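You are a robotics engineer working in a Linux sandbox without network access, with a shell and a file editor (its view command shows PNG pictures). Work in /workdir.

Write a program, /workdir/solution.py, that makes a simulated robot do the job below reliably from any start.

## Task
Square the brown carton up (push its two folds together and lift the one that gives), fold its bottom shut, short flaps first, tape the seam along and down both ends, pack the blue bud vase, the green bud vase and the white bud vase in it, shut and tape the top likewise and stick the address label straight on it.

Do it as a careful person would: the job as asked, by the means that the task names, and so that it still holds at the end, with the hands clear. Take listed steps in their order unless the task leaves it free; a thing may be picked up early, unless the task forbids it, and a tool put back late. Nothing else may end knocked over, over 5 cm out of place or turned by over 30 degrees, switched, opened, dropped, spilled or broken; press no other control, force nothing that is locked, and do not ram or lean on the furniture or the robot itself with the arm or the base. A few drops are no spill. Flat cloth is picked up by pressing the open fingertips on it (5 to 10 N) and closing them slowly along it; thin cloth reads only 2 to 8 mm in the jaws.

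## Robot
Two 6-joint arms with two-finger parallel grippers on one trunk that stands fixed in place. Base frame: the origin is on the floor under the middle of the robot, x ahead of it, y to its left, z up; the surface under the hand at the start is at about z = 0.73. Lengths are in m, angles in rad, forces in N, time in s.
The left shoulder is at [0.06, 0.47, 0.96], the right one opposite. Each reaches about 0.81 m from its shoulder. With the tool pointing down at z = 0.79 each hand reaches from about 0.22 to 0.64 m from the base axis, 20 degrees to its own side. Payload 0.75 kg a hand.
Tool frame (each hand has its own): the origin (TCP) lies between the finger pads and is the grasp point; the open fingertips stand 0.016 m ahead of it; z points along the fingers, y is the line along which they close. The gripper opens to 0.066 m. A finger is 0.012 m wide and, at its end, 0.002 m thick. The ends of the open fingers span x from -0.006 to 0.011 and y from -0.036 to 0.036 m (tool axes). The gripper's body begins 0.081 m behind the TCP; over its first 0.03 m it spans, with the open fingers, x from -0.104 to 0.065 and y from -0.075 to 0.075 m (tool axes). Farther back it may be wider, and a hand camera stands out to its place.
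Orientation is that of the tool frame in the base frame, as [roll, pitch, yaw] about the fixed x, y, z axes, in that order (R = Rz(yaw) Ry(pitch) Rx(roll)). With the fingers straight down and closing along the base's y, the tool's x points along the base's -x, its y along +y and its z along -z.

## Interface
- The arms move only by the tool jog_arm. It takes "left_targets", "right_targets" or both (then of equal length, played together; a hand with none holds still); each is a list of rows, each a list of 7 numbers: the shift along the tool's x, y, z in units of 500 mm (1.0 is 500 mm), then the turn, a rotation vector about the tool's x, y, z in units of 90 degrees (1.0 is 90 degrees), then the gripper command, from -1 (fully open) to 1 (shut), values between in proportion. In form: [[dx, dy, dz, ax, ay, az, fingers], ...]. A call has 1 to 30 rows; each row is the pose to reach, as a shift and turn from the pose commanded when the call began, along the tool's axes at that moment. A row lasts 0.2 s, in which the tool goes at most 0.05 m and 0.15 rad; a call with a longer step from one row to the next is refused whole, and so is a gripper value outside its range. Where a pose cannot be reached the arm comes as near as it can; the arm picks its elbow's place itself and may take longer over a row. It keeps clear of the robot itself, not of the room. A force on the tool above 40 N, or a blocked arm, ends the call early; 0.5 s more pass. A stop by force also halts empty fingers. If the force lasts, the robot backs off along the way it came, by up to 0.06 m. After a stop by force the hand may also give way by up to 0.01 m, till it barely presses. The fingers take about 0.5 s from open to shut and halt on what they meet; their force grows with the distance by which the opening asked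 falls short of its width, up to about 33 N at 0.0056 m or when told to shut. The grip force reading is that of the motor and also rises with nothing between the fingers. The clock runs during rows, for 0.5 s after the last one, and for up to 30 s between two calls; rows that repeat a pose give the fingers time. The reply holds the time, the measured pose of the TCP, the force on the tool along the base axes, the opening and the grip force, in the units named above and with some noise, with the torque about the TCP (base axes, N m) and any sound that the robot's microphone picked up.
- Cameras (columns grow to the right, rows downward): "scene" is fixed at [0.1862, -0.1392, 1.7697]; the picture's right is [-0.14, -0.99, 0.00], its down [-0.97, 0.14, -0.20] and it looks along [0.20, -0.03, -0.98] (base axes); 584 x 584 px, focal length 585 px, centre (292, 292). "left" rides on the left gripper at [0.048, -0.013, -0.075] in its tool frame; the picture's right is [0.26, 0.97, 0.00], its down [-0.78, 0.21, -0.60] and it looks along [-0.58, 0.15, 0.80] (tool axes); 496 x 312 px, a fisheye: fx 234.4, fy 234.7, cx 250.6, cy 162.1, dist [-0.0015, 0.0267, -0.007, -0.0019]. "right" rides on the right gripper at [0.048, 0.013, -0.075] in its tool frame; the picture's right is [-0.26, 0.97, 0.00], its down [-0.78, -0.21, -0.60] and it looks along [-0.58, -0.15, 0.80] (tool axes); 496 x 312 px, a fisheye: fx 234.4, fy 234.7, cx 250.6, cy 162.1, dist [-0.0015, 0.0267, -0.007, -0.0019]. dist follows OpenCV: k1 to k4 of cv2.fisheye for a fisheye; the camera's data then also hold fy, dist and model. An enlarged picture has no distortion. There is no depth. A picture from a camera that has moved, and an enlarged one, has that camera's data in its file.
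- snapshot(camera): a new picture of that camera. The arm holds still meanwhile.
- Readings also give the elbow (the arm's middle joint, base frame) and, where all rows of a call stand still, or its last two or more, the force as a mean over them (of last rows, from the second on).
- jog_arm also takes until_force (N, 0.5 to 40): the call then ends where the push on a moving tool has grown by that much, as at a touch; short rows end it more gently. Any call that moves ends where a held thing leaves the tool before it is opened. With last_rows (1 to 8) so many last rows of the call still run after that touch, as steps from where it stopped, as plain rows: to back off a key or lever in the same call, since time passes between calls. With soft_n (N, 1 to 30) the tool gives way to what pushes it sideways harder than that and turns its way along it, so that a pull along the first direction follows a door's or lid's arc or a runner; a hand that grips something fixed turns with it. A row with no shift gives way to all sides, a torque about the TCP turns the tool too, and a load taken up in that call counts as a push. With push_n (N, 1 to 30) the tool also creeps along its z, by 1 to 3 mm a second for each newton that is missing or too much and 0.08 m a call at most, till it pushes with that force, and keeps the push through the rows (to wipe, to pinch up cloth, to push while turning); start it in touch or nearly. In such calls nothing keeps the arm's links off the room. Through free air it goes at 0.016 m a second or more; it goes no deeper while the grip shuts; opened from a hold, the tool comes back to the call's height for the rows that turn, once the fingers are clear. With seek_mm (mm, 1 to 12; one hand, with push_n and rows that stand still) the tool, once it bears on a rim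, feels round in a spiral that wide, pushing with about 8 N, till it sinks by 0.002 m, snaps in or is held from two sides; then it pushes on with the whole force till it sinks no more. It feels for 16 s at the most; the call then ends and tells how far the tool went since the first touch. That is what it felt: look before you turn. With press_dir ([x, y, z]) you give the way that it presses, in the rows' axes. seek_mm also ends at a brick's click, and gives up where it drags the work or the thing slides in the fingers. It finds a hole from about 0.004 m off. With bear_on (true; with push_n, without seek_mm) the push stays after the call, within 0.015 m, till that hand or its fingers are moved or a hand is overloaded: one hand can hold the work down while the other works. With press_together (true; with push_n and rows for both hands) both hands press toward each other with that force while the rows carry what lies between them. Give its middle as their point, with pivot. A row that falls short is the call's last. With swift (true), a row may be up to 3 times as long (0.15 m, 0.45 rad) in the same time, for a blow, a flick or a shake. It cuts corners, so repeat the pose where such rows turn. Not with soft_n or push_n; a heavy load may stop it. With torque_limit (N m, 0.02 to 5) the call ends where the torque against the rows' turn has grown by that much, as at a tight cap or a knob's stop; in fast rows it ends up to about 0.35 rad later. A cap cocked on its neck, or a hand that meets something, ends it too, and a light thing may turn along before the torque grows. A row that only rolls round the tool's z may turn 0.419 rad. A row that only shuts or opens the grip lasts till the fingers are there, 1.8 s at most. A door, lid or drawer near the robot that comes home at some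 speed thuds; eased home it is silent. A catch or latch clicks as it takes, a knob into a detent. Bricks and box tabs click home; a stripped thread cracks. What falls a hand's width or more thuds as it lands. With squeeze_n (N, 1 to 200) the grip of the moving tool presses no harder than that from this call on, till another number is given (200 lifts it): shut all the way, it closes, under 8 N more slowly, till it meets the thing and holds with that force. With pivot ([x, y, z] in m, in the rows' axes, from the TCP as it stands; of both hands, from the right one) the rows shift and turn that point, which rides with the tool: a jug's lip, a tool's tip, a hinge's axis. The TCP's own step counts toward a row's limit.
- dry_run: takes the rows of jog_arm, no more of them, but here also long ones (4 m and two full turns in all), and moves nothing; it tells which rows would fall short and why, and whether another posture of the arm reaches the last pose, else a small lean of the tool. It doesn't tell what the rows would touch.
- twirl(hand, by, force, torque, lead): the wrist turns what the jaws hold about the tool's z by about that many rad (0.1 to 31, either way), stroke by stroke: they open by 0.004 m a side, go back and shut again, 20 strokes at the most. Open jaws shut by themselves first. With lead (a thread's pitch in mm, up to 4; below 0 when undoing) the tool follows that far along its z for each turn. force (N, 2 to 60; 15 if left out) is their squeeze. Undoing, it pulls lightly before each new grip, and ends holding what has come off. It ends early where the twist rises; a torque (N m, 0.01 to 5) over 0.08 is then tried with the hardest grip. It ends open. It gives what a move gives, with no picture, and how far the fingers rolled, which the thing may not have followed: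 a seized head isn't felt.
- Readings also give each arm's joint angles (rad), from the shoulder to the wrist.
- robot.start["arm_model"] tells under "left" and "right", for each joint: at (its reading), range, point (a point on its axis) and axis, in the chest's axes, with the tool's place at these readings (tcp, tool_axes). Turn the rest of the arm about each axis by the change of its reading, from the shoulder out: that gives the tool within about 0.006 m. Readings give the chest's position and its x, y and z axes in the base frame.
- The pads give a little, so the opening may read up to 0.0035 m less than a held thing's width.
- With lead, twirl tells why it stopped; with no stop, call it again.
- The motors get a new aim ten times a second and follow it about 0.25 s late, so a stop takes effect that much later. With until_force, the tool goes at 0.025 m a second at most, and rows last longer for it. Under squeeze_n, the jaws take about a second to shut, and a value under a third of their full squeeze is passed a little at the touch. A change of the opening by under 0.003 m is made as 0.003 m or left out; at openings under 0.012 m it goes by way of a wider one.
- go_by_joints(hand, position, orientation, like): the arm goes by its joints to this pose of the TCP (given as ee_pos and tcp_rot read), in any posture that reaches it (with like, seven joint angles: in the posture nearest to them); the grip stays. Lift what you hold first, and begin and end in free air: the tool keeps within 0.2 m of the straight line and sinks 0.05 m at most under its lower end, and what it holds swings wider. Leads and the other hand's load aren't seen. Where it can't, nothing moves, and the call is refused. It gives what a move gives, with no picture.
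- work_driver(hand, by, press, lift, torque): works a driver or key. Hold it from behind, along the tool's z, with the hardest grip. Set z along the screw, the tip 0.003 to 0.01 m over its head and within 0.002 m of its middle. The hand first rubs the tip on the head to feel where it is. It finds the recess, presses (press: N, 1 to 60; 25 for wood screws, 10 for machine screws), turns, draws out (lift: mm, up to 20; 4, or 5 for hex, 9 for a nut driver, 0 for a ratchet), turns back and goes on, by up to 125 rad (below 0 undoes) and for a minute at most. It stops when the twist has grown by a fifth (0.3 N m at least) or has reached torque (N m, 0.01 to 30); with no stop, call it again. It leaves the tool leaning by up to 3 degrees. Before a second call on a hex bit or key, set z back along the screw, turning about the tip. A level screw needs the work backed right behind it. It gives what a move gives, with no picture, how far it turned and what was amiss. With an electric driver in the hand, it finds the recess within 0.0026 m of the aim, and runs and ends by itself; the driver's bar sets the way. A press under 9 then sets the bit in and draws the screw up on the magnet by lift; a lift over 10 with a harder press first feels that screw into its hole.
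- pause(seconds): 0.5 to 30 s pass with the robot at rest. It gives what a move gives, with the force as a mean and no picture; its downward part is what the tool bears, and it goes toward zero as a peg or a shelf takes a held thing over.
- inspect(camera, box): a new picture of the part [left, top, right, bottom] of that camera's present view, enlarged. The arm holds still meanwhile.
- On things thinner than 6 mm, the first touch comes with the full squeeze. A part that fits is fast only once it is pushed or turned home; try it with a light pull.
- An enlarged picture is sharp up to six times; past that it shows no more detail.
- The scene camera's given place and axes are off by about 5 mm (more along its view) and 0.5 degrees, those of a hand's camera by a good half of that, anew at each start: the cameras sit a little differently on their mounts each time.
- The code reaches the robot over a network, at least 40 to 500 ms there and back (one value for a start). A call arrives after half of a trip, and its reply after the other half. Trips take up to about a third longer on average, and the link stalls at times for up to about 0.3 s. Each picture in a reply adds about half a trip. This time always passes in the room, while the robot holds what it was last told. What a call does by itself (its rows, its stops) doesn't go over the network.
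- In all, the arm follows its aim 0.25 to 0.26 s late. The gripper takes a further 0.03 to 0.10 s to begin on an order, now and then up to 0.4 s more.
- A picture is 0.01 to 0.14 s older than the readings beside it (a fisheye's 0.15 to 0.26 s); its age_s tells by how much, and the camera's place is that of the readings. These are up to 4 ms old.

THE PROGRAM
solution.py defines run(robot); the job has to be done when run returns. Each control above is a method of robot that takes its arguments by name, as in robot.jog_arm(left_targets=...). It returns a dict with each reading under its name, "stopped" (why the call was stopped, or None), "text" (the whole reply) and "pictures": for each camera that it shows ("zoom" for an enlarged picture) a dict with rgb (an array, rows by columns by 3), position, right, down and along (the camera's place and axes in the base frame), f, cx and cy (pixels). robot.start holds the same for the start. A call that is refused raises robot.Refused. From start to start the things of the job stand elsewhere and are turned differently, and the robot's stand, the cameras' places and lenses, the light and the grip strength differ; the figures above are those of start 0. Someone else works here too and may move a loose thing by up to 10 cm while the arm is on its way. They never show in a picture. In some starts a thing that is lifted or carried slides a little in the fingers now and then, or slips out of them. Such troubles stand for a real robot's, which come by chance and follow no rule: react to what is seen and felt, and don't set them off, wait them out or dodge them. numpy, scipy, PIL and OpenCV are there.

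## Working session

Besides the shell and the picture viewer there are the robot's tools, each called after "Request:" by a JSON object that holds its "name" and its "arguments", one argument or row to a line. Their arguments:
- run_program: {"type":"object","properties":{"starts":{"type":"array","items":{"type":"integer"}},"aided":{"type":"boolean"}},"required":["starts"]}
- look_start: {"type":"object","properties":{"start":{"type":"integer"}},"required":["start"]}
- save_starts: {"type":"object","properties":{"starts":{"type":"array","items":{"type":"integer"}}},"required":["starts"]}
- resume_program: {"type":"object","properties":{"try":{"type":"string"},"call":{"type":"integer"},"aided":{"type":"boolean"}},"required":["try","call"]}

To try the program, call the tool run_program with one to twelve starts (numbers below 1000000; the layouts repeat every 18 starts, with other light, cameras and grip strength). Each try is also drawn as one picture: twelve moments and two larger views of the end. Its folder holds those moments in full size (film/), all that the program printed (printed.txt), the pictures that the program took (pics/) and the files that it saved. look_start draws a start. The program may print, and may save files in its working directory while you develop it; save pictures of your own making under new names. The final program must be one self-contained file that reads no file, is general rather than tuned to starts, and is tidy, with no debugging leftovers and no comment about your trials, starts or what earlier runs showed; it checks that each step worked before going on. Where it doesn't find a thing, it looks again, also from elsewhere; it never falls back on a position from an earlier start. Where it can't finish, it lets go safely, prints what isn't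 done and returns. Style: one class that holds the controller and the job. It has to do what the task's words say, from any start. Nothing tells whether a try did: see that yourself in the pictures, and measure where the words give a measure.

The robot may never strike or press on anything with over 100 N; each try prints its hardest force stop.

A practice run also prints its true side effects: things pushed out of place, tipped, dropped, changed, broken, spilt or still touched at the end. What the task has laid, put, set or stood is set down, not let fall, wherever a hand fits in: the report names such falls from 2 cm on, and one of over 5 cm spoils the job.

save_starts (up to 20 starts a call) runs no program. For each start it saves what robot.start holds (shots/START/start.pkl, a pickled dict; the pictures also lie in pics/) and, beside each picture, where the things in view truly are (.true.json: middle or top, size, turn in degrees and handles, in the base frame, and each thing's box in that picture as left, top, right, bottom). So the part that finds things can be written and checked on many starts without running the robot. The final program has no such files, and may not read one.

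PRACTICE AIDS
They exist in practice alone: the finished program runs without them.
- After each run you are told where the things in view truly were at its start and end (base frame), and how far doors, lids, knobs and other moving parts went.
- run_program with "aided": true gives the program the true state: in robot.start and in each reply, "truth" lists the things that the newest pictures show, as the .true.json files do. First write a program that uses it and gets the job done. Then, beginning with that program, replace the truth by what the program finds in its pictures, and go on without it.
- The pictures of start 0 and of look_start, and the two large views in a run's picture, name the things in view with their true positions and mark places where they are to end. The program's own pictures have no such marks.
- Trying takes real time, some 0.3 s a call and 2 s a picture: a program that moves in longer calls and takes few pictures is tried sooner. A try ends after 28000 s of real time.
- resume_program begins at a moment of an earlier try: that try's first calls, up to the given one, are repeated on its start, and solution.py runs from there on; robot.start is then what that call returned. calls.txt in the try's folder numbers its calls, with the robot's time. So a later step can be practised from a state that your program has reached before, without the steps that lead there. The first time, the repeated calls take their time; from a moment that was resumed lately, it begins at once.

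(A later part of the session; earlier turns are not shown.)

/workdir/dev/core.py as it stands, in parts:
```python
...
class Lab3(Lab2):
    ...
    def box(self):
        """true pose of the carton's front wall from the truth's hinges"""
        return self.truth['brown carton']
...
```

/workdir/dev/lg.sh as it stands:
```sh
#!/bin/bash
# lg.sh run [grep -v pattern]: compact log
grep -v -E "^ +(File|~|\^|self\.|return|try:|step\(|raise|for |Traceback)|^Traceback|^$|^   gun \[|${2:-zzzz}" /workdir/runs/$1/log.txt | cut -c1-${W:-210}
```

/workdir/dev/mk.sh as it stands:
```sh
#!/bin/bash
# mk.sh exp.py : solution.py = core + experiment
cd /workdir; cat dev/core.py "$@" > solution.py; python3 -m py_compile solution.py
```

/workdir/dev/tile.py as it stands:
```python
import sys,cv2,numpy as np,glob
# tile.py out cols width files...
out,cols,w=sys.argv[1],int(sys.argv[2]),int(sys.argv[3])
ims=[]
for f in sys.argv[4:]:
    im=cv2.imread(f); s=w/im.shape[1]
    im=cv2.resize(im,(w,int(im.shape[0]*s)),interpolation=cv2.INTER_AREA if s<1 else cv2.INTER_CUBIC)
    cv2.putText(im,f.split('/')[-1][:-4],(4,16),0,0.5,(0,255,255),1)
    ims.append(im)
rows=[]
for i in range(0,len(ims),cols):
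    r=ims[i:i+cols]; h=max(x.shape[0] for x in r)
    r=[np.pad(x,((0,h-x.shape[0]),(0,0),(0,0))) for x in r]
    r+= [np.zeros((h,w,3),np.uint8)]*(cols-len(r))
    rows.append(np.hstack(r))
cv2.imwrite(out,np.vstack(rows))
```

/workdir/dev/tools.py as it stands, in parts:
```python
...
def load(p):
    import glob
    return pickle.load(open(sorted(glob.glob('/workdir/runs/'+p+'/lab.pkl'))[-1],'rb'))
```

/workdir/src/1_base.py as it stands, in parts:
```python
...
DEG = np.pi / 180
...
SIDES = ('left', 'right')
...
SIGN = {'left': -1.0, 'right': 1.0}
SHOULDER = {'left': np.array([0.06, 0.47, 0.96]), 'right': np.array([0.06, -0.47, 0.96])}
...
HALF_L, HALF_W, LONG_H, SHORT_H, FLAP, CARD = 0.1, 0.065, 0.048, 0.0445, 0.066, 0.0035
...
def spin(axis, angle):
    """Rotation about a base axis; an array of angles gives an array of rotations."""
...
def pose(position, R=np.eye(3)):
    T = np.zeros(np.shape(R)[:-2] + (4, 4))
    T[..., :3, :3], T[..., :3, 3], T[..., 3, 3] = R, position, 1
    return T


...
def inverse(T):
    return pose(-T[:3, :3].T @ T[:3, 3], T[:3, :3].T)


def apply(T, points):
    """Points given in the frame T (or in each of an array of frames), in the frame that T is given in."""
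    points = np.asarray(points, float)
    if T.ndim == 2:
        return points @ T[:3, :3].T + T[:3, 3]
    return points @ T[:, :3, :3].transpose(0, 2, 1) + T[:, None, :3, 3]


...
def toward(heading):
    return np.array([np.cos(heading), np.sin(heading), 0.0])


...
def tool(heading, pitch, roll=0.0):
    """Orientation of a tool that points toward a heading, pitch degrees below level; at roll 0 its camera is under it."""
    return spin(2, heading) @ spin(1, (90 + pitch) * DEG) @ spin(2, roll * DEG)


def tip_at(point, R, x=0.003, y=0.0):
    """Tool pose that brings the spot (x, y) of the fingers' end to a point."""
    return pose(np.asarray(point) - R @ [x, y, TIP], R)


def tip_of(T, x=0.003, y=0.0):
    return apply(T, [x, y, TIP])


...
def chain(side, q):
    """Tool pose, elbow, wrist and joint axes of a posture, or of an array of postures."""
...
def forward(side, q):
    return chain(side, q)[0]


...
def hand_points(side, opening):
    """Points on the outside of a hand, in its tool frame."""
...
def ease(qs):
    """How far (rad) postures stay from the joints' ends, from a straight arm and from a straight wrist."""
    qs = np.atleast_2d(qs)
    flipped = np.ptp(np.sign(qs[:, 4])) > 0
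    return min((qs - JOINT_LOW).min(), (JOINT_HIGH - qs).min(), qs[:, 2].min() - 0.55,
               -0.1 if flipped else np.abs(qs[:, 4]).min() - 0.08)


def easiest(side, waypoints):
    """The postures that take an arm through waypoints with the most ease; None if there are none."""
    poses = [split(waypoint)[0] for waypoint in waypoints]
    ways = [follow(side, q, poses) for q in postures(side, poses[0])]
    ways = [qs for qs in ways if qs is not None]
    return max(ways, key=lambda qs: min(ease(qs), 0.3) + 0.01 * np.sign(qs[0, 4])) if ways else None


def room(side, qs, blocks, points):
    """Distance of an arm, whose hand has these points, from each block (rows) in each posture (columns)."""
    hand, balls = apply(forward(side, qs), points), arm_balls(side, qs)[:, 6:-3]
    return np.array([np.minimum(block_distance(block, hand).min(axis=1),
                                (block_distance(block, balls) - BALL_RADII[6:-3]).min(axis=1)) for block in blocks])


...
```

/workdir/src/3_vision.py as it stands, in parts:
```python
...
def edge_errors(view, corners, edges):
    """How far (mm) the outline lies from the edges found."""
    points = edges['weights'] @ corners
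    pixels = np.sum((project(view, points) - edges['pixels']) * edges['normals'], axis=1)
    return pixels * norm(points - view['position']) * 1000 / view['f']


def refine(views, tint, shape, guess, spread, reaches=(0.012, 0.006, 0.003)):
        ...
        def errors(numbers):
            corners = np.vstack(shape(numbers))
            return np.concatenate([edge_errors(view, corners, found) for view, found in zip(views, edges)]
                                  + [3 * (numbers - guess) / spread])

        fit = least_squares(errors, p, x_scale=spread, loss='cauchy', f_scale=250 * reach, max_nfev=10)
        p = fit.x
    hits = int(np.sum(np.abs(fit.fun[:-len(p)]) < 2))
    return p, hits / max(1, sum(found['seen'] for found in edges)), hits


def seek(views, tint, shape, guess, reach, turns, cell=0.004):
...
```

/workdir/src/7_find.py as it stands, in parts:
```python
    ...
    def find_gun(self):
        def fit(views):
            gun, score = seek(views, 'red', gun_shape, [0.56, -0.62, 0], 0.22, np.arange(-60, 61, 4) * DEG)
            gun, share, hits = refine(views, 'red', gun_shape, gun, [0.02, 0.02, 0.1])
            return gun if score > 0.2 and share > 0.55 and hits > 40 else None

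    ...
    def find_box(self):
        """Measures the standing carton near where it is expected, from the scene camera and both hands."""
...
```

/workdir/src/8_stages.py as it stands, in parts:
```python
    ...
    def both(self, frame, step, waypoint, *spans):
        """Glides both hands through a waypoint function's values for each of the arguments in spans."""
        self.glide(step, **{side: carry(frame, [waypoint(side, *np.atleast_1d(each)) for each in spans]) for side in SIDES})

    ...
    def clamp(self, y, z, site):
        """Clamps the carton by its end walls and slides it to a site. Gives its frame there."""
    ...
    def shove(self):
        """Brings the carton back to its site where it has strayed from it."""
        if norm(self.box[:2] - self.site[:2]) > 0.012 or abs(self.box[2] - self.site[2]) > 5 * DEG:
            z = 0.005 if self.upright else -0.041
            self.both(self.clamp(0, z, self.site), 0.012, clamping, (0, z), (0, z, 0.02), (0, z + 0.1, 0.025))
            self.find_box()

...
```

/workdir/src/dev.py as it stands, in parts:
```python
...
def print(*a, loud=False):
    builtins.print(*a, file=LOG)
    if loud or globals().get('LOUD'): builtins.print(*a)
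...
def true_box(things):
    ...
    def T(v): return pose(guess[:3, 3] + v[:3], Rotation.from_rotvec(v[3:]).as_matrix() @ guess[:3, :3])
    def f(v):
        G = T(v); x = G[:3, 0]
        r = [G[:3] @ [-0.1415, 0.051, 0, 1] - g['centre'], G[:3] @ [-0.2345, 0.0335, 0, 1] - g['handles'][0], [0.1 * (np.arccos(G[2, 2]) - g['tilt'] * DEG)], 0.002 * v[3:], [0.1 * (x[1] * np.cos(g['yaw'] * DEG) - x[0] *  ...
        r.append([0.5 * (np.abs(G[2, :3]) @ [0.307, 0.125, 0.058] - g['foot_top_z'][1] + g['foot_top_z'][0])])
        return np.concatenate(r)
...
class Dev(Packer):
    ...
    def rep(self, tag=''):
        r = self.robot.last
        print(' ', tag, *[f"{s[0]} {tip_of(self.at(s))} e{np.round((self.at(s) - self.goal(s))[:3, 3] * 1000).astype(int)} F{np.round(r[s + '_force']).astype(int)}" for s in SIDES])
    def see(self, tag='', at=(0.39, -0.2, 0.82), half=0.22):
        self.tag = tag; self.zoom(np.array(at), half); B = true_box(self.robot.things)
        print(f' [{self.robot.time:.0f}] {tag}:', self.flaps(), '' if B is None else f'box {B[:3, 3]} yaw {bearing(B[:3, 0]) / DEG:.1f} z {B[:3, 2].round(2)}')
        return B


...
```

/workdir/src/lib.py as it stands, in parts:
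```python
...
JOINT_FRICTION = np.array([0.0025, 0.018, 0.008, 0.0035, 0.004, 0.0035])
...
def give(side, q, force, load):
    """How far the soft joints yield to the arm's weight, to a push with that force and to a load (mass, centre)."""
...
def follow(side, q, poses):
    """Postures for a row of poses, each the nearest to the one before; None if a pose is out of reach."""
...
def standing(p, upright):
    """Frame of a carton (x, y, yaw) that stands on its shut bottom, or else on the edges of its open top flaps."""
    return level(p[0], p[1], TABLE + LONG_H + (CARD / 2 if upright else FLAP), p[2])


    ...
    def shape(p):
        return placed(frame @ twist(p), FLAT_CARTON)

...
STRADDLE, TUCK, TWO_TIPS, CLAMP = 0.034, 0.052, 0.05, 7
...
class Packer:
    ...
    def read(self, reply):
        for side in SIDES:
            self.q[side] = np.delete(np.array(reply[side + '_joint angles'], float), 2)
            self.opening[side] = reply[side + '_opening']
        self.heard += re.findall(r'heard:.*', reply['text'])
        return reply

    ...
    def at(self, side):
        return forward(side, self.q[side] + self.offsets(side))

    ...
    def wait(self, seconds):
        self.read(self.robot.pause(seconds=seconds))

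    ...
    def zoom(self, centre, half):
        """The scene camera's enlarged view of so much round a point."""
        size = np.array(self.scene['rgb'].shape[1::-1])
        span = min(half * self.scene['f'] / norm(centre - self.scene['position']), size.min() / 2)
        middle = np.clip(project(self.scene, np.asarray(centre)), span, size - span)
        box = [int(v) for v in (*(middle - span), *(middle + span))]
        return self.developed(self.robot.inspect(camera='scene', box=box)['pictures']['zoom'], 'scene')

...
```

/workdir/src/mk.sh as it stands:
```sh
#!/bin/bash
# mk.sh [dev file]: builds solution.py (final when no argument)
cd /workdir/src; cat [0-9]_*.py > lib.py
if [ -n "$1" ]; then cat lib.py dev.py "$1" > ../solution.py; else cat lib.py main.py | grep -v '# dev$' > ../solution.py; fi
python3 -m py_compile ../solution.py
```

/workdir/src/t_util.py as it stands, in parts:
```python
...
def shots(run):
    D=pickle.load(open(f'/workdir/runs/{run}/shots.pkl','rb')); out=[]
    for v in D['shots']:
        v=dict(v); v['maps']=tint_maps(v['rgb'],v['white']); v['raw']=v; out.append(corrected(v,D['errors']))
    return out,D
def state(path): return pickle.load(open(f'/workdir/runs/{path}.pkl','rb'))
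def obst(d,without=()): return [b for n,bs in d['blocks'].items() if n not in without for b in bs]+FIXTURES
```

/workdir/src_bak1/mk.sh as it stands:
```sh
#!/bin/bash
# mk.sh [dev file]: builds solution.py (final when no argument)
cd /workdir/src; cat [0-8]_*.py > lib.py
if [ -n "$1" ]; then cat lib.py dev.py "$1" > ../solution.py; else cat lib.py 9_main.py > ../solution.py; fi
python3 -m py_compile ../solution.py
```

```bash
cd /workdir/src; cp -r /workdir/src /workdir/src_bak2; python3 - <<'E'
import re
def sub(f,a,b,n=1):
    s=open(f).read(); assert s.count(a)>=1,(f,a); open(f,'w').write(s.replace(a,b) if n==0 else s.replace(a,b,n))
# quadratic priors
sub('3_vision.py','''            corners = np.vstack(shape(numbers))
            return np.concatenate([edge_errors(view, corners, found) for view, found in zip(views, edges)]
                                  + [3 * (numbers - guess) / spread])

        fit = least_squares(errors, p, x_scale=spread, loss='cauchy', f_scale=250 * reach, max_nfev=10)
        p = fit.x
    hits = int(np.sum(np.abs(fit.fun[:-len(p)]) < 2))
''','''            corners = np.vstack(shape(numbers))
            return np.concatenate([edge_errors(view, corners, found) for view, found in zip(views, edges)])

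        def misfit(numbers):
            e, scale = errors(numbers), 250 * reach
            return np.concatenate([np.sign(e) * scale * np.sqrt(np.log1p((e / scale) ** 2)), 3 * (numbers - guess) / spread])

        p = least_squares(misfit, p, x_scale=spread, max_nfev=12).x
    hits = int(np.sum(np.abs(errors(p)) < 2))
''')
sub('7_find.py','share > 0.55 and hits > 40','share > 0.4 and hits > 40')
sub('8_stages.py','z = 0.005 if self.upright else -0.041','z = 0.005 if self.upright else -0.022')
E
cat > x/turn1.py <<'E'
STATE='088_start1999/m6'; LOUD=True
def experiment(J):
    J.find_box()
    def s(t):
        J.see(t); J.rep(); print('     ', [np.round(apply(inverse(frame), tip_of(J.at(s_), -0.001)) * 1000) for s_ in SIDES])
    frame = J.clamp(-0.005, -0.041, J.site); s('clamped')
    J.both(frame, 0.004, clamping, (0.01, -0.026, 0, CLAMP)); s('a')
    J.both(frame, 0.004, clamping, (0, 0.014, 0, CLAMP)); s('b')
    J.wait(2); s('c')
    J.both(frame, 0.005, clamping, (-0.015, 0.001, 0, CLAMP)); s('d')
    J.both(frame, 0.005, clamping, (0.006, -0.024, 0, CLAMP)); s('e')
E
./mk.sh x/turn1.py; ../dev/lg.sh 088_start1999 | sed -n '/STEP 6/,/STEP 7/p'
```

```text
STEP 6 turning the carton over
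   box [ 0.39  -0.183] [144.03   89.385  89.833  83.669  89.721  84.583] 0.7704918032786885
   still [-0.192 -0.141] [ 0.963 -0.806  0.     0.     0.     0.025] 0.7662337662337663
   box [ 0.404 -0.159] [145.641  89.717  -0.354  -3.343   3.238   3.106] 0.7117903930131004
 [958] after: bbf=90.2 bw=90.5 fbf=90.3 ftf=1.2 lbf=89.9 ltf=0.0 lw=89.5 rbf=89.9 rw=89.5 box [ 0.403 -0.162  0.844] yaw -35.0 z [-0.  0. -1.]
MARK m7 call 534 t 960.0
STEP 7 spreading the top flaps
```

Request:
{"name": "resume_program", "arguments": {
  "try": "088_start1999",
  "call": 493,
  "aided": true
}}

```text
start 1999: the program ran to its end; ended at 939 s after 32 calls; force stops 0; side effects: parcel right is still touched; parcel left is still touched; parcel left top is still touched; parcel right top is still touched; picture: runs/089_start1999/film.png
truly, at the start (base frame, m): bud vase middle [0.342, 0.19, 0.777], turned 94.0 degrees; brown carton inside top [0.433, -0.186, 0.798], turned -123.0 degrees; bud vase middle [0.357, 0.094, 0.777], turned 94.0 degrees; bud vase middle [0.431, 0.152, 0.777], turned 94.0 degrees; address label middle [0.561, 0.0, 0.805], turned -103.0 degrees; vase board middle [0.388, 0.144, 0.736], turned -86.0 degrees; brown carton front bottom flap middle [0.4, -0.164, 0.732], turned to 0.0 degrees (shut 90.0, open 0.0); brown carton left bottom flap middle [0.422, -0.137, 0.738], turned to 0.0 degrees (shut 90.0, open 0.0); brown carton back bottom flap middle [0.328, -0.272, 0.74], turned to 0.0 degrees (shut 90.0, open 0.0); brown carton right bottom flap middle [0.312, -0.304, 0.734], turned to -0.0 degrees (shut 90.0, open 0.0); label feeder middle [0.592, -0.007, 0.767], turned -103.0 degrees; brown carton left wall middle [0.487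, -0.179, 0.738], turned to 2.0 degrees (shut 90.0, open 0.0); brown carton back wall middle [0.396, -0.317, 0.74], turned to 178.0 degrees (shut 90.0, open 0.0); brown carton left top flap middle [0.552, -0.222, 0.738], turned to 0.0 degrees (shut 90.0, open 0.0); brown carton front top flap middle [0.535, -0.254, 0.732], turned to 0.0 degrees (shut 90.0, open 0.0); brown carton back top flap middle [0.464, -0.362, 0.74], turned to 0.0 degrees (shut 90.0, open 0.0)
truly, at the end (base frame, m): brown carton middle [0.356, -0.225, 0.732], turned -37.0 degrees; bud vase middle [0.34, 0.232, 0.777], turned 94.0 degrees; brown carton inside top [0.331, -0.258, 0.798], turned -37.0 degrees; bud vase middle [0.354, 0.136, 0.777], turned 94.0 degrees; bud vase middle [0.429, 0.194, 0.777], turned 93.0 degrees; address label middle [0.561, 0.0, 0.805], turned -103.0 degrees; brown carton left top flap middle [0.323, -0.102, 0.799], turned to 0.0 degrees (shut 90.0, open 0.0); brown carton right top flap middle [0.485, -0.225, 0.798], turned to 0.0 degrees (shut 90.0, open 0.0); brown carton right wall middle [0.438, -0.287, 0.799], turned to 89.5 degrees (shut 90.0, open 0.0); brown carton left wall middle [0.276, -0.163, 0.799], turned to 89.5 degrees (shut 90.0, open 0.0); brown carton right bottom flap middle [0.385, -0.302, 0.799], turned to 89.9 degrees (shut 90.0, open 0.0); brown carton left bottom flap middle [0.275, -0.219, 0.798], turned to 89.9 degrees (shut 90.0, open 0.0); brown carton back top flap middle [0.406, -0.16, 0.865], turned to 0.1 degrees (shut 90.0, open 0.0); brown carton back wall middle [0.357, -0.225, 0.865], turned to 90.5 degrees (shut 90.0, open 0.0); brown carton back bottom flap middle [0.328, -0.264, 0.832], turned to 90.2 degrees (shut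 90.0, open 0.0); brown carton front top flap middle [0.406, -0.16, 0.732], turned to 0.9 degrees (shut 90.0, open 0.0)
truly, parts that move: brown carton front bottom flap turns from 90 (shut) to 0 (open) degrees: 0 at the start, -22 to 90.4 on the way, 90.3 at the end; brown carton left bottom flap turns from 90 (shut) to 0 (open) degrees: 0 at the start, 0 to 139.5 on the way, 89.9 at the end; brown carton back bottom flap turns from 90 (shut) to 0 (open) degrees: 0 at the start, -24.9 to 90.4 on the way, 90.2 at the end; brown carton right bottom flap turns from 90 (shut) to 0 (open) degrees: -0 at the start, -0 to 139 on the way, 89.9 at the end; brown carton left wall turns from 90 (shut) to 0 (open) degrees: 2 at the start, 2 to 135 on the way, 89.5 at the end; brown carton back wall turns from 90 (shut) to 0 (open) degrees: 178 at the start, 45 to 178 on the way, 90.5 at the end; brown carton left top flap turns from 90 (shut) to 0 (open) degrees: 0 at the start, 0 to 0 on the way, 0 at the end; brown carton front top flap turns from 90 (shut) to 0 (open) degrees: 0 at the start, -0.7 to 2.1 on the way, 0.9 at the end
   box [ 0.389 -0.183] [144.162  89.16   89.52   83.583  89.76   84.953] 0.7449392712550608
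   still [ 0.118 -0.017] [ 0.77  -0.547  0.     0.     0.     0.091] 0.7716049382716049
 [925] clamped: bbf=90.3 btf=0.1 bw=90.5 fbf=90.3 ftf=1.0 lbf=90.0 ltf=0.0 lw=89.5 rbf=90.0 rw=89.5 box [ 0.387 -0.185  0.845] yaw -37.0 z [ 0.01 -0.   -1.  ]
   l [ 0.305 -0.114  0.795] e[-2 -1 -6] F[ -4 -12  -7] r [ 0.475 -0.244  0.798] e[-3 -4 -2] F[23 -6 -6]
      [array([105.,  -3., -47.]), array([-104.,    1.,  -43.])]
 [927] a: bbf=90.3 btf=0.1 bw=90.5 fbf=90.3 ftf=1.0 lbf=90.0 ltf=0.0 lw=89.5 rbf=90.0 rw=89.5 box [ 0.378 -0.193  0.855] yaw -37.6 z [ 0.06 -0.02 -1.  ]
   l [ 0.296 -0.123  0.807] e[-2  2 -9] F[-8  9 -9] r [ 0.467 -0.253  0.814] e[-2 -1 -1] F[23 -2 -7]
      [array([106.,  10., -35.]), array([-102.,   12.,  -27.])]
 [931] b: bbf=90.3 btf=0.1 bw=90.5 fbf=90.3 ftf=1.0 lbf=89.9 ltf=0.0 lw=89.5 rbf=89.9 rw=89.5 box [ 0.383 -0.189  0.896] yaw -37.1 z [ 0.09  0.04 -1.  ]
   l [ 0.302 -0.118  0.851] e[-3 -1 -4] F[ -1 -14  -6] r [ 0.474 -0.247  0.854] e[-1 -3 -2] F[ 6 -7 -8]
      [array([105.,   3.,  10.]), array([-104.,    3.,   13.])]
 [934] c: bbf=90.2 btf=0.1 bw=90.5 ftf=0.8 lbf=89.9 ltf=0.0 lw=89.5 rbf=89.9 rtf=0.0 rw=89.5 box [ 0.372 -0.206  0.812] yaw -37.4 z [0.56 0.74 0.37]
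   l [ 0.304 -0.115  0.85 ] e[-1  1 -5] F[ -3 -12  -4] r [ 0.474 -0.246  0.856] e[ 0 -2  0] F[ 8 -6 -1]
      [array([105.,  -1.,   9.]), array([-104.,    2.,   15.])]
 [936] d: bbf=90.2 btf=0.1 bw=90.5 fbf=90.3 lbf=89.9 ltf=0.0 lw=89.5 rbf=89.9 rtf=0.0 rw=89.5 box [ 0.371 -0.209  0.799] yaw -37.5 z [ 0.61  0.79 -0.  ]
   l [ 0.312 -0.106  0.84 ] e[-1 -2 -3] F[ -2 -14  -5] r [ 0.482 -0.236  0.842] e[-2 -5  0] F[ -6 -11   3]
      [array([104., -13.,  -2.]), array([-105.,  -10.,    1.])]
 [939] e: bbf=90.2 btf=0.1 bw=90.5 ftf=0.9 lbf=89.9 ltf=0.0 lw=89.5 rbf=89.9 rtf=0.0 rw=89.5 box [ 0.357 -0.225  0.799] yaw -37.4 z [0.61 0.79 0.  ]
   l [ 0.297 -0.122  0.817] e[-4  0  0] F[-13  23   4] r [ 0.469 -0.252  0.816] e[-2 -3 -1] F[14 -6  4]
      [array([106.,   9., -24.]), array([-103.,   10.,  -25.])]
end 938.6 calls 525 real 24 step 6
```

```bash
cd /workdir/src; cat > t20.py <<'E'
from t_util import *
d=state('088_start1999/m6'); blocks=obst(d,['carton'])
for site in ([0.39,-0.183,144*DEG],[0.42,-0.22,135*DEG],[0.41,-0.2,158*DEG]):
  F=standing(site,False)
  print(site)
  for side,hs in (('right',(-32,-24,-16,-8,0)),('left',(-192,-180))):
    for pitch in (50,44,38):
        out=[]
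        for h in hs:
            R=tool(h*DEG,pitch)
            def cl(z,gap=0): return tip_at([-SIGN[side]*(HALF_L+CARD+gap),0,z],R,-0.001)
            P=apply(cl(0),hand_points(side,0)); P=P[hand_points(side,0)[:,2]<-0.03]
            clear=np.maximum(np.abs(P[:,0])-HALF_L-CARD,np.hypot(P[:,1],P[:,2])-0.125).min()
            way=[F@cl(0.06,0.03),F@cl(-0.041,0.02),F@cl(-0.041)]
            qs=easiest(side,way)
            out.append('%d: %.3f e%.2f r%.3f'%(h,clear,-1 if qs is None else ease(qs),-1 if qs is None else room(side,qs,blocks,hand_points(side,0)).min()))
        print(' ',side,pitch,' | '.join(out))
E
python3 t20.py
```

```text
[0.39, -0.183, 2.5132741228718345]
  right 50 -32: -0.006 e0.49 r0.089 | -24: 0.006 e0.43 r0.085 | -16: 0.009 e0.37 r0.083 | -8: 0.012 e0.32 r0.082 | 0: 0.016 e0.25 r0.080
  right 44 -32: 0.001 e0.44 r0.084 | -24: 0.013 e0.38 r0.079 | -16: 0.017 e0.32 r0.075 | -8: 0.017 e0.25 r0.073 | 0: 0.017 e0.18 r0.061
  right 38 -32: 0.007 e0.40 r0.078 | -24: 0.019 e0.33 r0.072 | -16: 0.022 e0.26 r0.067 | -8: 0.026 e0.18 r0.055 | 0: 0.030 e0.09 r0.042
  left 50 -192: 0.010 e0.35 r0.039 | -180: 0.016 e0.37 r0.032
  left 44 -192: 0.017 e0.28 r0.032 | -180: 0.017 e0.38 r0.023
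  left 38 -192: 0.024 e0.27 r0.024 | -180: 0.030 e0.38 r0.018
[0.42, -0.22, 2.356194490192345]
  right 50 -32: -0.006 e0.51 r0.065 | -24: 0.006 e0.46 r0.063 | -16: 0.009 e0.41 r0.063 | -8: 0.012 e0.35 r0.066 | 0: 0.016 e0.29 r0.067
  right 44 -32: 0.001 e0.47 r0.054 | -24: 0.013 e0.41 r0.053 | -16: 0.017 e0.35 r0.054 | -8: 0.017 e0.29 r0.058 | 0: 0.017 e0.22 r0.058
  right 38 -32: 0.007 e0.43 r0.044 | -24: 0.019 e0.36 r0.042 | -16: 0.022 e0.30 r0.043 | -8: 0.026 e0.23 r0.048 | 0: 0.030 e0.15 r0.042
  left 50 -192: 0.010 e0.30 r0.080 | -180: 0.016 e0.28 r0.073
  left 44 -192: 0.017 e0.15 r0.073 | -180: 0.017 e0.31 r0.064
  left 38 -192: 0.024 e0.08 r0.066 | -180: 0.030 e0.30 r0.058
[0.41, -0.2, 2.7576202181510405]
  right 50 -32: -0.006 e0.26 r0.053 | -24: 0.006 e0.06 r0.052 | -16: 0.009 e-1.00 r-1.000 | -8: 0.012 e-1.00 r-1.000 | 0: 0.016 e-1.00 r-1.000
  right 44 -32: 0.001 e0.20 r0.046 | -24: 0.013 e-0.06 r0.043 | -16: 0.017 e-1.00 r-1.000 | -8: 0.017 e-1.00 r-1.000 | 0: 0.017 e-1.00 r-1.000
  right 38 -32: 0.007 e0.14 r0.038 | -24: 0.019 e-1.00 r-1.000 | -16: 0.022 e-1.00 r-1.000 | -8: 0.026 e-1.00 r-1.000 | 0: 0.030 e-1.00 r-1.000
  left 50 -192: 0.010 e0.20 r0.034 | -180: 0.016 e0.07 r0.030
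  left 44 -192: 0.017 e0.23 r0.026 | -180: 0.017 e0.11 r0.021
  left 38 -192: 0.024 e0.24 r0.018 | -180: 0.030 e0.12 r0.016
```

```bash
cd /workdir; ls runs/089_start1999/pics | head -30; python3 dev/tile.py view/a.png 3 420 $(ls runs/089_start1999/pics/*zoom*.png | tail -6)
```

```text
551_zoom.json
551_zoom.png
554_left.json
554_left.png
558_right.json
558_right.png
566_zoom.json
566_zoom.png
570_zoom.json
570_zoom.png
572_zoom.json
572_zoom.png
574_zoom.json
574_zoom.png
576_zoom.json
576_zoom.png
578_zoom.json
578_zoom.png
580_zoom.json
580_zoom.png
```

View /workdir/view/a.png

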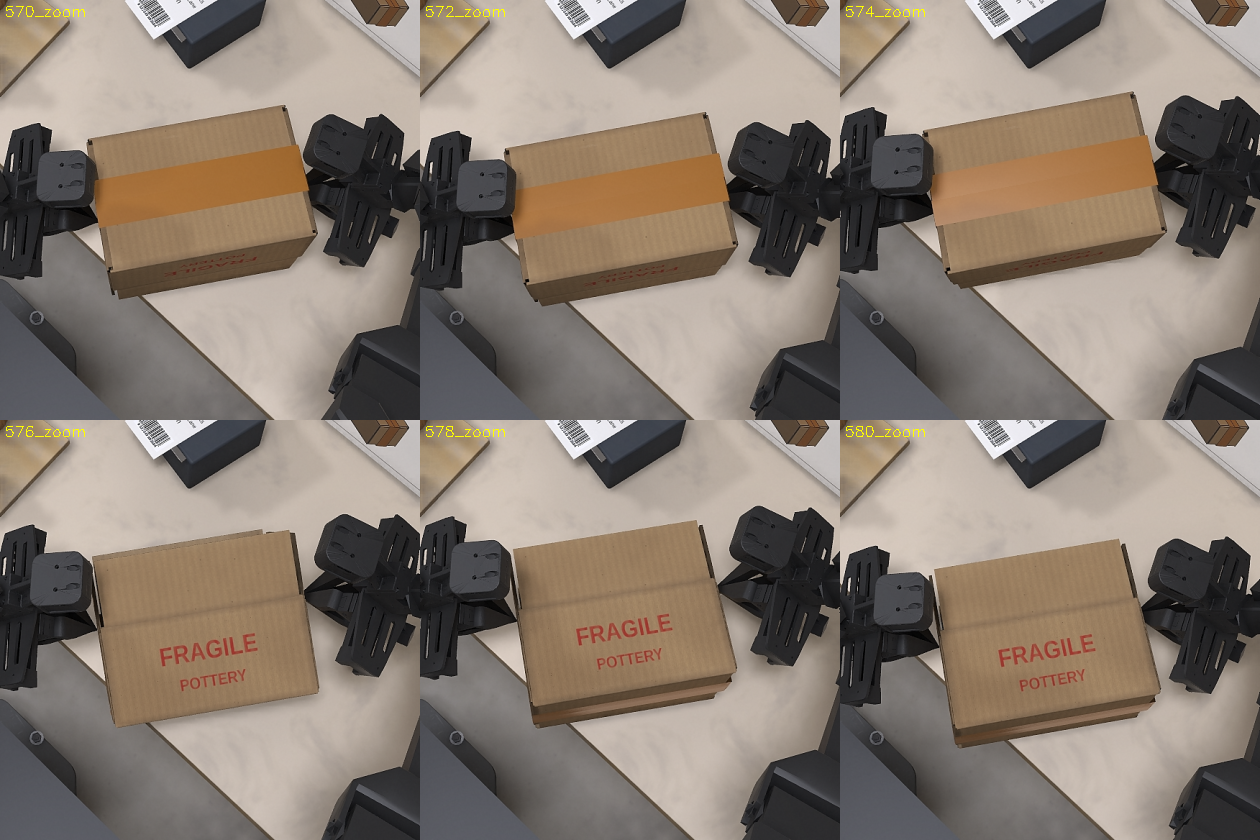

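```bash
cd /workdir/src; cat > x/turn1.py <<'E'
STATE='088_start1999/m6'; LOUD=True
def experiment(J):
    J.find_box()
    def s(t):
        J.read(J.robot.inspect(camera='scene', box=[200,150,500,450])) if 0 else J.zoom(np.array([0.39,-0.2,0.82]),0.25)
        B=true_box(J.robot.things); z=frame[:3,:3].T@B[:3,2]
        B = B @ pose(0 * Z, spin(2, np.pi * (B[:3, 0] @ toward(J.box[2]) < 0)))
        print(t,'%.2f'%J.robot.time,'rot %.0f'%(np.arctan2(-z[1],-z[2])/DEG),'zc %.3f'%B[2,3],[np.round(apply(inverse(B), tip_of(J.at(s_), -0.001)) * 1000).tolist() for s_ in SIDES],[np.round(apply(inverse(frame), tip_of(J.at(s_), -0.001)) * 1000).tolist() for s_ in SIDES])
    frame = J.clamp(-0.005, -0.041, J.site); s('clamped')
    J.both(frame, 0.004, clamping, (0.01, -0.026, 0, CLAMP)); s('a')
    J.both(frame, 0.008, clamping, (0, 0.03, 0, CLAMP))
    for k in range(14): s('b')
E
./mk.sh x/turn1.py
```

```text
(no output)
```

Request:
{"name": "resume_program", "arguments": {
  "try": "088_start1999",
  "call": 493,
  "aided": true
}}

```text
start 1999: the program ran to its end; ended at 937 s after 39 calls; force stops 0; side effects: parcel right is still touched; parcel left is still touched; parcel left top is still touched; picture: runs/090_start1999/film.png
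truly, at the start (base frame, m): bud vase middle [0.342, 0.19, 0.777], turned 94.0 degrees; brown carton inside top [0.433, -0.186, 0.798], turned -123.0 degrees; bud vase middle [0.357, 0.094, 0.777], turned 94.0 degrees; bud vase middle [0.431, 0.152, 0.777], turned 94.0 degrees; address label middle [0.561, 0.0, 0.805], turned -103.0 degrees; vase board middle [0.388, 0.144, 0.736], turned -86.0 degrees; brown carton front bottom flap middle [0.4, -0.164, 0.732], turned to 0.0 degrees (shut 90.0, open 0.0); brown carton left bottom flap middle [0.422, -0.137, 0.738], turned to 0.0 degrees (shut 90.0, open 0.0); brown carton back bottom flap middle [0.328, -0.272, 0.74], turned to 0.0 degrees (shut 90.0, open 0.0); brown carton right bottom flap middle [0.312, -0.304, 0.734], turned to -0.0 degrees (shut 90.0, open 0.0); label feeder middle [0.592, -0.007, 0.767], turned -103.0 degrees; brown carton left wall middle [0.487, -0.179, 0.738], turned to 2.0 degrees (shut 90.0, open 0.0); brown carton back wall middle [0.396, -0.317, 0.74], turned to 178.0 degrees (shut 90.0, open 0.0); brown carton left top flap middle [0.552, -0.222, 0.738], turned to 0.0 degrees (shut 90.0, open 0.0); brown carton front top flap middle [0.535, -0.254, 0.732], turned to 0.0 degrees (shut 90.0, open 0.0); brown carton back top flap middle [0.464, -0.362, 0.74], turned to 0.0 degrees (shut 90.0, open 0.0)
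truly, at the end (base frame, m): brown carton middle [0.34, -0.248, 0.898], turned -36.0 degrees; bud vase middle [0.34, 0.232, 0.777], turned 94.0 degrees; brown carton inside top [0.371, -0.205, 0.956], turned -36.0 degrees; bud vase middle [0.354, 0.136, 0.777], turned 94.0 degrees; bud vase middle [0.429, 0.194, 0.777], turned 93.0 degrees; address label middle [0.561, 0.0, 0.805], turned -103.0 degrees; brown carton right wall middle [0.461, -0.257, 0.917], turned to 89.5 degrees (shut 90.0, open 0.0); brown carton left wall middle [0.297, -0.136, 0.914], turned to 89.5 degrees (shut 90.0, open 0.0); brown carton left top flap middle [0.309, -0.121, 0.839], turned to 0.0 degrees (shut 90.0, open 0.0); brown carton right top flap middle [0.473, -0.242, 0.842], turned to 0.0 degrees (shut 90.0, open 0.0); brown carton right bottom flap middle [0.427, -0.246, 0.959], turned to 89.9 degrees (shut 90.0, open 0.0); brown carton left bottom flap middle [0.316, -0.165, 0.957], turned to 89.9 degrees (shut 90.0, open 0.0); brown carton back wall middle [0.417, -0.145, 0.932], turned to 90.5 degrees (shut 90.0, open 0.0); brown carton back top flap middle [0.43, -0.129, 0.854], turned to 0.1 degrees (shut 90.0, open 0.0); brown carton front top flap middle [0.354, -0.232, 0.82], turned to 1.0 degrees (shut 90.0, open 0.0); brown carton back bottom flap middle [0.39, -0.18, 0.97], turned to 90.2 degrees (shut 90.0, open 0.0)
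truly, parts that move: brown carton front bottom flap turns from 90 (shut) to 0 (open) degrees: 0 at the start, 0 to 90.3 on the way, 90.3 at the end; brown carton left bottom flap turns from 90 (shut) to 0 (open) degrees: 0 at the start, 0 to 90 on the way, 89.9 at the end; brown carton back bottom flap turns from 90 (shut) to 0 (open) degrees: 0 at the start, 0 to 90.3 on the way, 90.2 at the end; brown carton right bottom flap turns from 90 (shut) to 0 (open) degrees: -0 at the start, -0 to 90 on the way, 89.9 at the end; brown carton left wall turns from 90 (shut) to 0 (open) degrees: 2 at the start, 2 to 89.5 on the way, 89.5 at the end; brown carton back wall turns from 90 (shut) to 0 (open) degrees: 178 at the start, 90.5 to 178 on the way, 90.5 at the end; brown carton left top flap turns from 90 (shut) to 0 (open) degrees: 0 at the start, 0 to 0 on the way, 0 at the end; brown carton front top flap turns from 90 (shut) to 0 (open) degrees: 0 at the start, 0 to 1 on the way, 1 at the end
   box [ 0.39  -0.183] [143.961  89.489  89.488  84.346  89.867  85.731] 0.7898989898989899
   still [-0.226 -0.232] [ 0.948 -0.793  0.     0.     0.    -0.191] 0.7643312101910829
clamped 924.80 rot 0 zc 0.845 [[106.0, 6.0, 48.0], [-103.0, 8.0, 43.0]] [[105.0, -4.0, -48.0], [-104.0, -1.0, -41.0]]
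a 927.50 rot 13 zc 0.857 [[106.0, 9.0, 49.0], [-103.0, 7.0, 45.0]] [[106.0, 8.0, -34.0], [-103.0, 14.0, -27.0]]
b 930.40 rot 15 zc 0.912 [[107.0, 7.0, 48.0], [-103.0, 8.0, 44.0]] [[106.0, 0.0, 22.0], [-103.0, 3.0, 29.0]]
b 930.40 rot 15 zc 0.912 [[107.0, 7.0, 48.0], [-103.0, 8.0, 44.0]] [[106.0, 0.0, 22.0], [-103.0, 3.0, 29.0]]
b 930.40 rot 15 zc 0.913 [[107.0, 7.0, 48.0], [-103.0, 7.0, 44.0]] [[106.0, 0.0, 22.0], [-103.0, 3.0, 29.0]]
b 930.40 rot 15 zc 0.913 [[107.0, 7.0, 49.0], [-103.0, 7.0, 45.0]] [[106.0, 0.0, 22.0], [-103.0, 3.0, 29.0]]
b 930.40 rot 15 zc 0.913 [[107.0, 7.0, 49.0], [-103.0, 7.0, 45.0]] [[106.0, 0.0, 22.0], [-103.0, 3.0, 29.0]]
b 930.40 rot 15 zc 0.913 [[107.0, 7.0, 49.0], [-103.0, 7.0, 45.0]] [[106.0, 0.0, 22.0], [-103.0, 3.0, 29.0]]
b 930.40 rot 15 zc 0.914 [[107.0, 6.0, 49.0], [-103.0, 7.0, 45.0]] [[106.0, 0.0, 22.0], [-103.0, 3.0, 29.0]]
b 930.40 rot 15 zc 0.914 [[107.0, 7.0, 50.0], [-103.0, 7.0, 45.0]] [[106.0, 0.0, 22.0], [-103.0, 3.0, 29.0]]
b 930.40 rot 15 zc 0.914 [[107.0, 6.0, 50.0], [-102.0, 7.0, 46.0]] [[106.0, 0.0, 22.0], [-103.0, 3.0, 29.0]]
b 930.40 rot 15 zc 0.914 [[107.0, 6.0, 50.0], [-102.0, 6.0, 46.0]] [[106.0, 0.0, 22.0], [-103.0, 3.0, 29.0]]
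b 930.40 rot 15 zc 0.914 [[107.0, 6.0, 50.0], [-102.0, 6.0, 46.0]] [[106.0, 0.0, 22.0], [-103.0, 3.0, 29.0]]
b 930.40 rot 15 zc 0.915 [[107.0, 6.0, 50.0], [-102.0, 6.0, 46.0]] [[106.0, 0.0, 22.0], [-103.0, 3.0, 29.0]]
b 930.40 rot 15 zc 0.915 [[107.0, 6.0, 50.0], [-102.0, 6.0, 46.0]] [[106.0, 0.0, 22.0], [-103.0, 3.0, 29.0]]
b 930.40 rot 15 zc 0.915 [[107.0, 6.0, 51.0], [-102.0, 6.0, 46.0]] [[106.0, 0.0, 22.0], [-103.0, 3.0, 29.0]]
end 930.4 calls 532 real 30 step 6
```

```bash
cd /workdir/src; cat lib.py >/dev/null; cat > t21.py <<'E'
from t_util import *
import glob
rows=[]
for run in sorted(glob.glob('/workdir/runs/088*')):
    D=pickle.load(open(run+'/shots.pkl','rb'))
    for side in SIDES:
        L=[l for l in D['log'] if l[0]==side]; seq=[]
        prev=None
        for s,how,q,o,F,tag,m in L:
            aim,sense,push,sent=o
            qs=follow(side,aim,[sent])
            if qs is None or prev is None: prev=aim; continue
            need=qs[0]-q-give(side,aim,push,(0,np.zeros(3)))
            free=(not push.any()) and m==0
            seq.append((how,free,sense,aim-prev,need,aim-q,aim)); prev=aim
        rows.append((run[-4:],side,seq))
for name,side,seq in rows:
    out=[]
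    for j in range(6):
        for sg in (-1,1):
            v=np.array([n[j] for how,free,se,run,n,e,a in seq if free and se[j]==sg and run[j]*sg>0.02])
            out.append('%5.1f(%.1f)'%(np.median(v)*1000,1000*1.48*np.median(np.abs(v-np.median(v)))))
    print(name,side[0],len(seq),' '.join(out))
for mix in (0,0.3,0.6,0.8,1.0):
  for gain in (1,0.7):
    E=[]
    for name,side,seq in rows:
        leads=np.array([-JOINT_FRICTION,JOINT_FRICTION]); last=np.zeros(6)
        for how,free,se,run,n,e,a in seq:
            if not free: continue
            lead=(leads[0]*(1-se)+leads[1]*(1+se))/2
            ran=(np.abs(run)>0.005)&(np.abs(se)==1)
            miss=np.clip(n-lead,-0.01,0.01)*ran
            if how=='jog': E.append(np.where(ran&(se!=last),n-lead,np.nan).tolist()+np.where(ran&(se==last),n-lead,np.nan).tolist())
            leads+=gain*miss*np.array([np.where(se<0,1,mix),np.where(se>0,1,mix)]); last=np.where(ran,se,last)
    E=np.abs(np.array(E))*1000
    print(mix,gain,np.nanpercentile(E,80,axis=0).round(1))
E
python3 t21.py
```

```text
1998 l 13  -2.8(1.3)   3.2(0.0) -17.7(5.4)  21.8(1.9)  -6.4(2.2)   7.7(1.2)  -2.1(3.0)   6.6(1.5)  -4.2(4.8)   2.0(2.7)  -6.4(5.4)   5.4(6.2)
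1998 r 8  -4.9(0.1)   2.5(2.5) -10.6(2.1)   9.4(2.6) -10.1(0.4)   9.3(3.5)  -3.9(0.7)   1.7(2.2)  -9.2(1.2)   4.4(0.4)  -3.4(4.7)   4.8(1.7)
1999 l 185  -3.2(1.8)   3.0(1.6) -19.4(3.0)  23.3(2.8)  -8.9(2.3)   9.5(2.6)  -3.3(5.3)   2.2(3.8)  -3.9(4.8)   4.6(2.0)  -2.7(5.8)   4.6(5.2)
1999 r 273  -3.5(1.4)   3.0(2.3) -20.0(3.9)  17.7(3.6)  -8.9(2.3)   9.7(2.2)  -3.2(2.4)   3.9(3.5)  -5.7(3.2)   4.5(2.7)  -3.7(3.6)   4.7(3.3)
2000 l 12  -2.9(1.1)   0.7(0.2) -17.5(2.5)  20.7(3.3)  -8.5(5.4)  10.5(2.4)  -1.4(1.2)   5.1(1.6)  -6.4(3.5)   4.4(5.4)  -4.4(1.5)   6.1(2.4)
2000 r 8  -2.1(0.5)   5.3(5.2) -16.1(1.0)  16.5(3.8)  -6.7(4.1)   7.4(1.5)  -4.7(6.1)   1.5(1.1)  -8.3(3.3)   3.2(1.0)  -2.4(0.5)   5.6(7.1)
2002 l 13  -1.9(0.6)   1.8(0.4) -19.1(1.3)  24.0(3.1)  -8.5(2.5)   8.6(3.0)  -1.9(2.6)   4.1(0.7)  -4.7(6.1)   4.1(2.0)  -3.2(1.6)   5.0(3.4)
2002 r 8  -2.4(1.2)   1.2(3.8) -12.2(1.3)  10.5(3.7)  -8.6(0.7)   8.0(1.9)  -7.5(5.0)   1.2(3.7)  -4.3(4.4)   4.3(1.0)   2.4(9.0)   7.1(4.0)
2003 l 11  -2.5(1.8)   2.1(1.9) -17.0(3.6)  20.4(2.4)  -7.9(2.2)   9.7(0.1)   1.8(4.8)   6.0(0.0)  -8.0(5.2)   4.1(3.9)  -4.1(7.4)   5.0(2.8)
2003 r 8  -2.2(0.9)   2.6(0.0) -12.2(1.7)  11.1(4.0)  -6.2(3.9)   8.5(0.9)  -7.2(2.8)   7.1(0.7)  -5.2(5.2)   6.8(1.7)  -2.9(3.7)   1.1(3.7)
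2004 l 110  -3.3(1.7)   2.4(1.6) -19.7(2.3)  23.0(4.6)  -8.7(3.5)  10.2(2.3)  -3.1(5.5)   3.6(3.0)  -4.9(5.3)   3.2(3.9)  -4.1(4.4)   4.8(6.2)
2004 r 128  -3.5(1.3)   3.9(1.3) -18.3(3.6)  14.9(5.2)  -8.4(2.8)   9.3(1.3)  -2.8(3.6)   3.6(3.3)  -5.1(2.2)   2.5(2.5)  -4.1(4.1)   5.9(4.3)
0 1 [ 3.7  6.8  7.   9.2  7.  10.8  3.2  4.9  6.7  8.8  5.9  8.7]
0 0.7 [ 4.2  6.4  6.6 10.3  6.5  9.8  3.2  4.5  6.4  7.   5.8  8.3]
0.3 1 [ 3.6  7.8  7.  10.8  7.9 11.8  3.2  4.7  6.8  8.3  5.8  8.7]
0.3 0.7 [ 3.7  7.3  7.1 10.6  7.4 10.5  3.2  4.5  6.3  6.9  5.8  8.2]
0.6 1 [ 3.3  9.2  8.  10.7  8.9 12.5  3.2  4.7  7.6  8.3  5.8  8.7]
0.6 0.7 [ 4.   8.1  7.2 10.4  7.5 11.3  3.3  4.4  6.2  7.   5.6  8.1]
0.8 1 [ 3.6  9.9  8.7 10.9  9.1 12.9  3.2  4.7  7.6  7.9  5.9  8.7]
0.8 0.7 [ 3.9  8.4  7.2  9.2  7.4 11.9  3.3  4.3  6.3  6.9  5.6  8.2]
1.0 1 [ 2.4 12.3  8.6 12.1  9.3 12.2  3.2  4.5  7.6  8.9  5.8  8.7]
1.0 0.7 [ 2.1 11.6  7.2 10.6  8.6 10.9  3.   4.3  6.4  7.   5.6  8.3]
```

```bash
cd /workdir/src; cat > t22.py <<'E'
from t_util import *
import glob
R=[]
for run in sorted(glob.glob('/workdir/runs/08[2-8]*')+glob.glob('/workdir/runs/06[789]*')):
    try: D=pickle.load(open(run+'/shots.pkl','rb')); D['log']
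    except Exception as e: continue
    for side in SIDES:
        prev=None
        for l in D['log']:
            if l[0]!=side or len(l)<7: continue
            s,how,q,o,F,tag,m=l; aim,sense,push,sent=o
            qs=follow(side,aim,[sent])
            if qs is None or prev is None: prev=aim; continue
            g=give(side,aim,0*Z,(0,np.zeros(3)))
            T=forward(side,aim)
            if not push.any() and m==0 and np.abs(qs[0]-aim).max()<0.2: R.append((run[-13:],side,how,sense,aim-prev,qs[0]-q,g,aim,T[2,3],F))
            prev=aim
print(len(R))
pickle.dump(R,open('/tmp/R.pkl','wb'))
for how in ('joints','jog'):
  for j in range(6):
    S=[r for r in R if r[2]==how and abs(r[3][j])==1 and r[4][j]*r[3][j]>0.03 and (how=='joints' or r[8]>0.9)]
    se=np.array([r[3][j] for r in S]); y=np.array([r[5][j]-r[6][j] for r in S]); g=np.array([r[6][j] for r in S])
    out=[]
    for A in (np.c_[se],np.c_[se,se*np.abs(g),np.ones(len(g)),g]):
        c=least_squares(lambda c:(A@c-y)*1000,np.zeros(A.shape[1]),loss='soft_l1').x
        out.append((np.round(c*1000,1).tolist(),np.round(np.percentile(np.abs(A@c-y),[50,80,95])*1000,1).tolist()))
    print(how,j,len(S),'g',np.round(np.percentile(g,[5,95])*1000),*out)
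E
python3 t22.py
```

```text
886
joints 0 373 g [0. 0.] ([3.1], [1.2, 2.2, 3.6]) ([3.1, -0.0, -0.1, 0.0], [1.2, 2.3, 3.7])
joints 1 456 g [-31.  -6.] ([18.5], [2.7, 5.8, 9.1]) ([11.3, 388.3, -5.1, -217.3], [1.5, 2.9, 4.8])
joints 2 404 g [-7. -5.] ([9.1], [1.5, 3.1, 5.5]) ([8.7, 66.0, -0.9, -234.9], [1.5, 3.1, 5.1])
joints 3 403 g [-5.  6.] ([3.3], [2.1, 4.4, 8.5]) ([3.4, -42.7, 0.0, -8.9], [2.1, 4.4, 8.5])
joints 4 401 g [-5.  2.] ([4.9], [2.3, 4.4, 6.5]) ([5.1, 52.7, -0.9, -291.0], [2.1, 4.1, 6.1])
joints 5 396 g [0. 0.] ([4.5], [2.7, 5.8, 9.7]) ([4.5, 0.0, 0.8, 0.0], [2.6, 5.4, 9.7])
jog 0 36 g [0. 0.] ([2.4], [1.6, 2.6, 9.5]) ([2.1, 1000.0, -0.5, 0.0], [1.7, 2.8, 8.9])
jog 1 68 g [-31. -12.] ([21.0], [2.0, 4.6, 7.3]) ([17.8, 134.9, -5.6, -226.0], [1.5, 3.6, 6.3])
jog 2 78 g [-7. -5.] ([9.0], [2.7, 5.3, 10.6]) ([10.5, -248.6, -0.3, 2.1], [2.7, 5.4, 10.1])
jog 3 56 g [-4.  7.] ([3.3], [3.9, 7.9, 14.0]) ([2.6, 66.4, 1.0, -344.5], [2.9, 6.3, 14.6])
jog 4 80 g [-5.  2.] ([4.7], [2.8, 5.4, 8.0]) ([5.3, -341.4, 0.6, -134.2], [2.7, 5.4, 8.4])
jog 5 78 g [0. 0.] ([3.5], [3.1, 6.3, 11.6]) ([3.5, 0.0, 0.3, 0.0], [2.9, 6.3, 11.3])
```

```bash
cd /workdir/src; cat > t23.py <<'E'
from t_util import *
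R=pickle.load(open('/tmp/R.pkl','rb'))
for j in (1,2):
  S=[r for r in R if abs(r[3][j])==1 and r[4][j]*r[3][j]>0.03 and (r[2]=='joints' or r[8]>0.9)]
  F=[]
  for r in S:
    T,el,wr,ax=chain(r[1],r[7]); F.append([ax[j]@np.cross(v,Z) for v in (el-SHOULDER[r[1]],wr-el,T[:3,3]-wr,T[:3,0])])
  F=np.array(F); se=np.array([r[3][j] for r in S]); y=np.array([r[5][j] for r in S])
  if j==2: F[:,0]=0
  def f(c): g=F@c[:4]; return (g+se*(c[4]+c[5]*np.abs(g))+c[6]-y)*1000
  for name,mask in (('all',[1,1,1,1,1,1,1]),('no const',[1,1,1,0,1,1,0])):
    c=least_squares(lambda c:f(c*mask),[0.068,0.034,0.035,0,0.011,0.3,0],loss='soft_l1').x*mask
    print(j,name,c.round(4).tolist(),np.percentile(np.abs(f(c)),[50,80,95]))
  e=f(c)
  for key in sorted({(r[0],r[1]) for r in S}):
    m=np.array([(r[0],r[1])==key for r in S])
    if m.sum()>25 and j==1: print('  ',key,m.sum(),np.median(e[m&(se<0)]).round(1),np.median(e[m&(se>0)]).round(1))
E
python3 t23.py
```

```text
1 all [0.059, 0.0448, 0.0122, -0.0001, 0.009, 0.4873, -0.0003] [1.432 2.687 4.512]
1 no const [0.0588, 0.0458, 0.0122, -0.0, 0.0089, 0.4868, 0.0] [1.443 2.681 4.51 ]
   ('088_start1999', 'left') 98 0.1 -0.1
   ('088_start1999', 'right') 122 1.2 -1.0
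   ('088_start2004', 'left') 59 0.7 0.0
   ('088_start2004', 'right') 74 0.7 0.6
2 all [0.068, 0.019, 0.0071, 0.0005, 0.011, -0.3878, -0.0003] [1.572 3.382 6.158]
2 no const [0.068, 0.0186, 0.0088, -0.0, 0.0095, -0.08, 0.0] [1.66  3.391 6.097]
```

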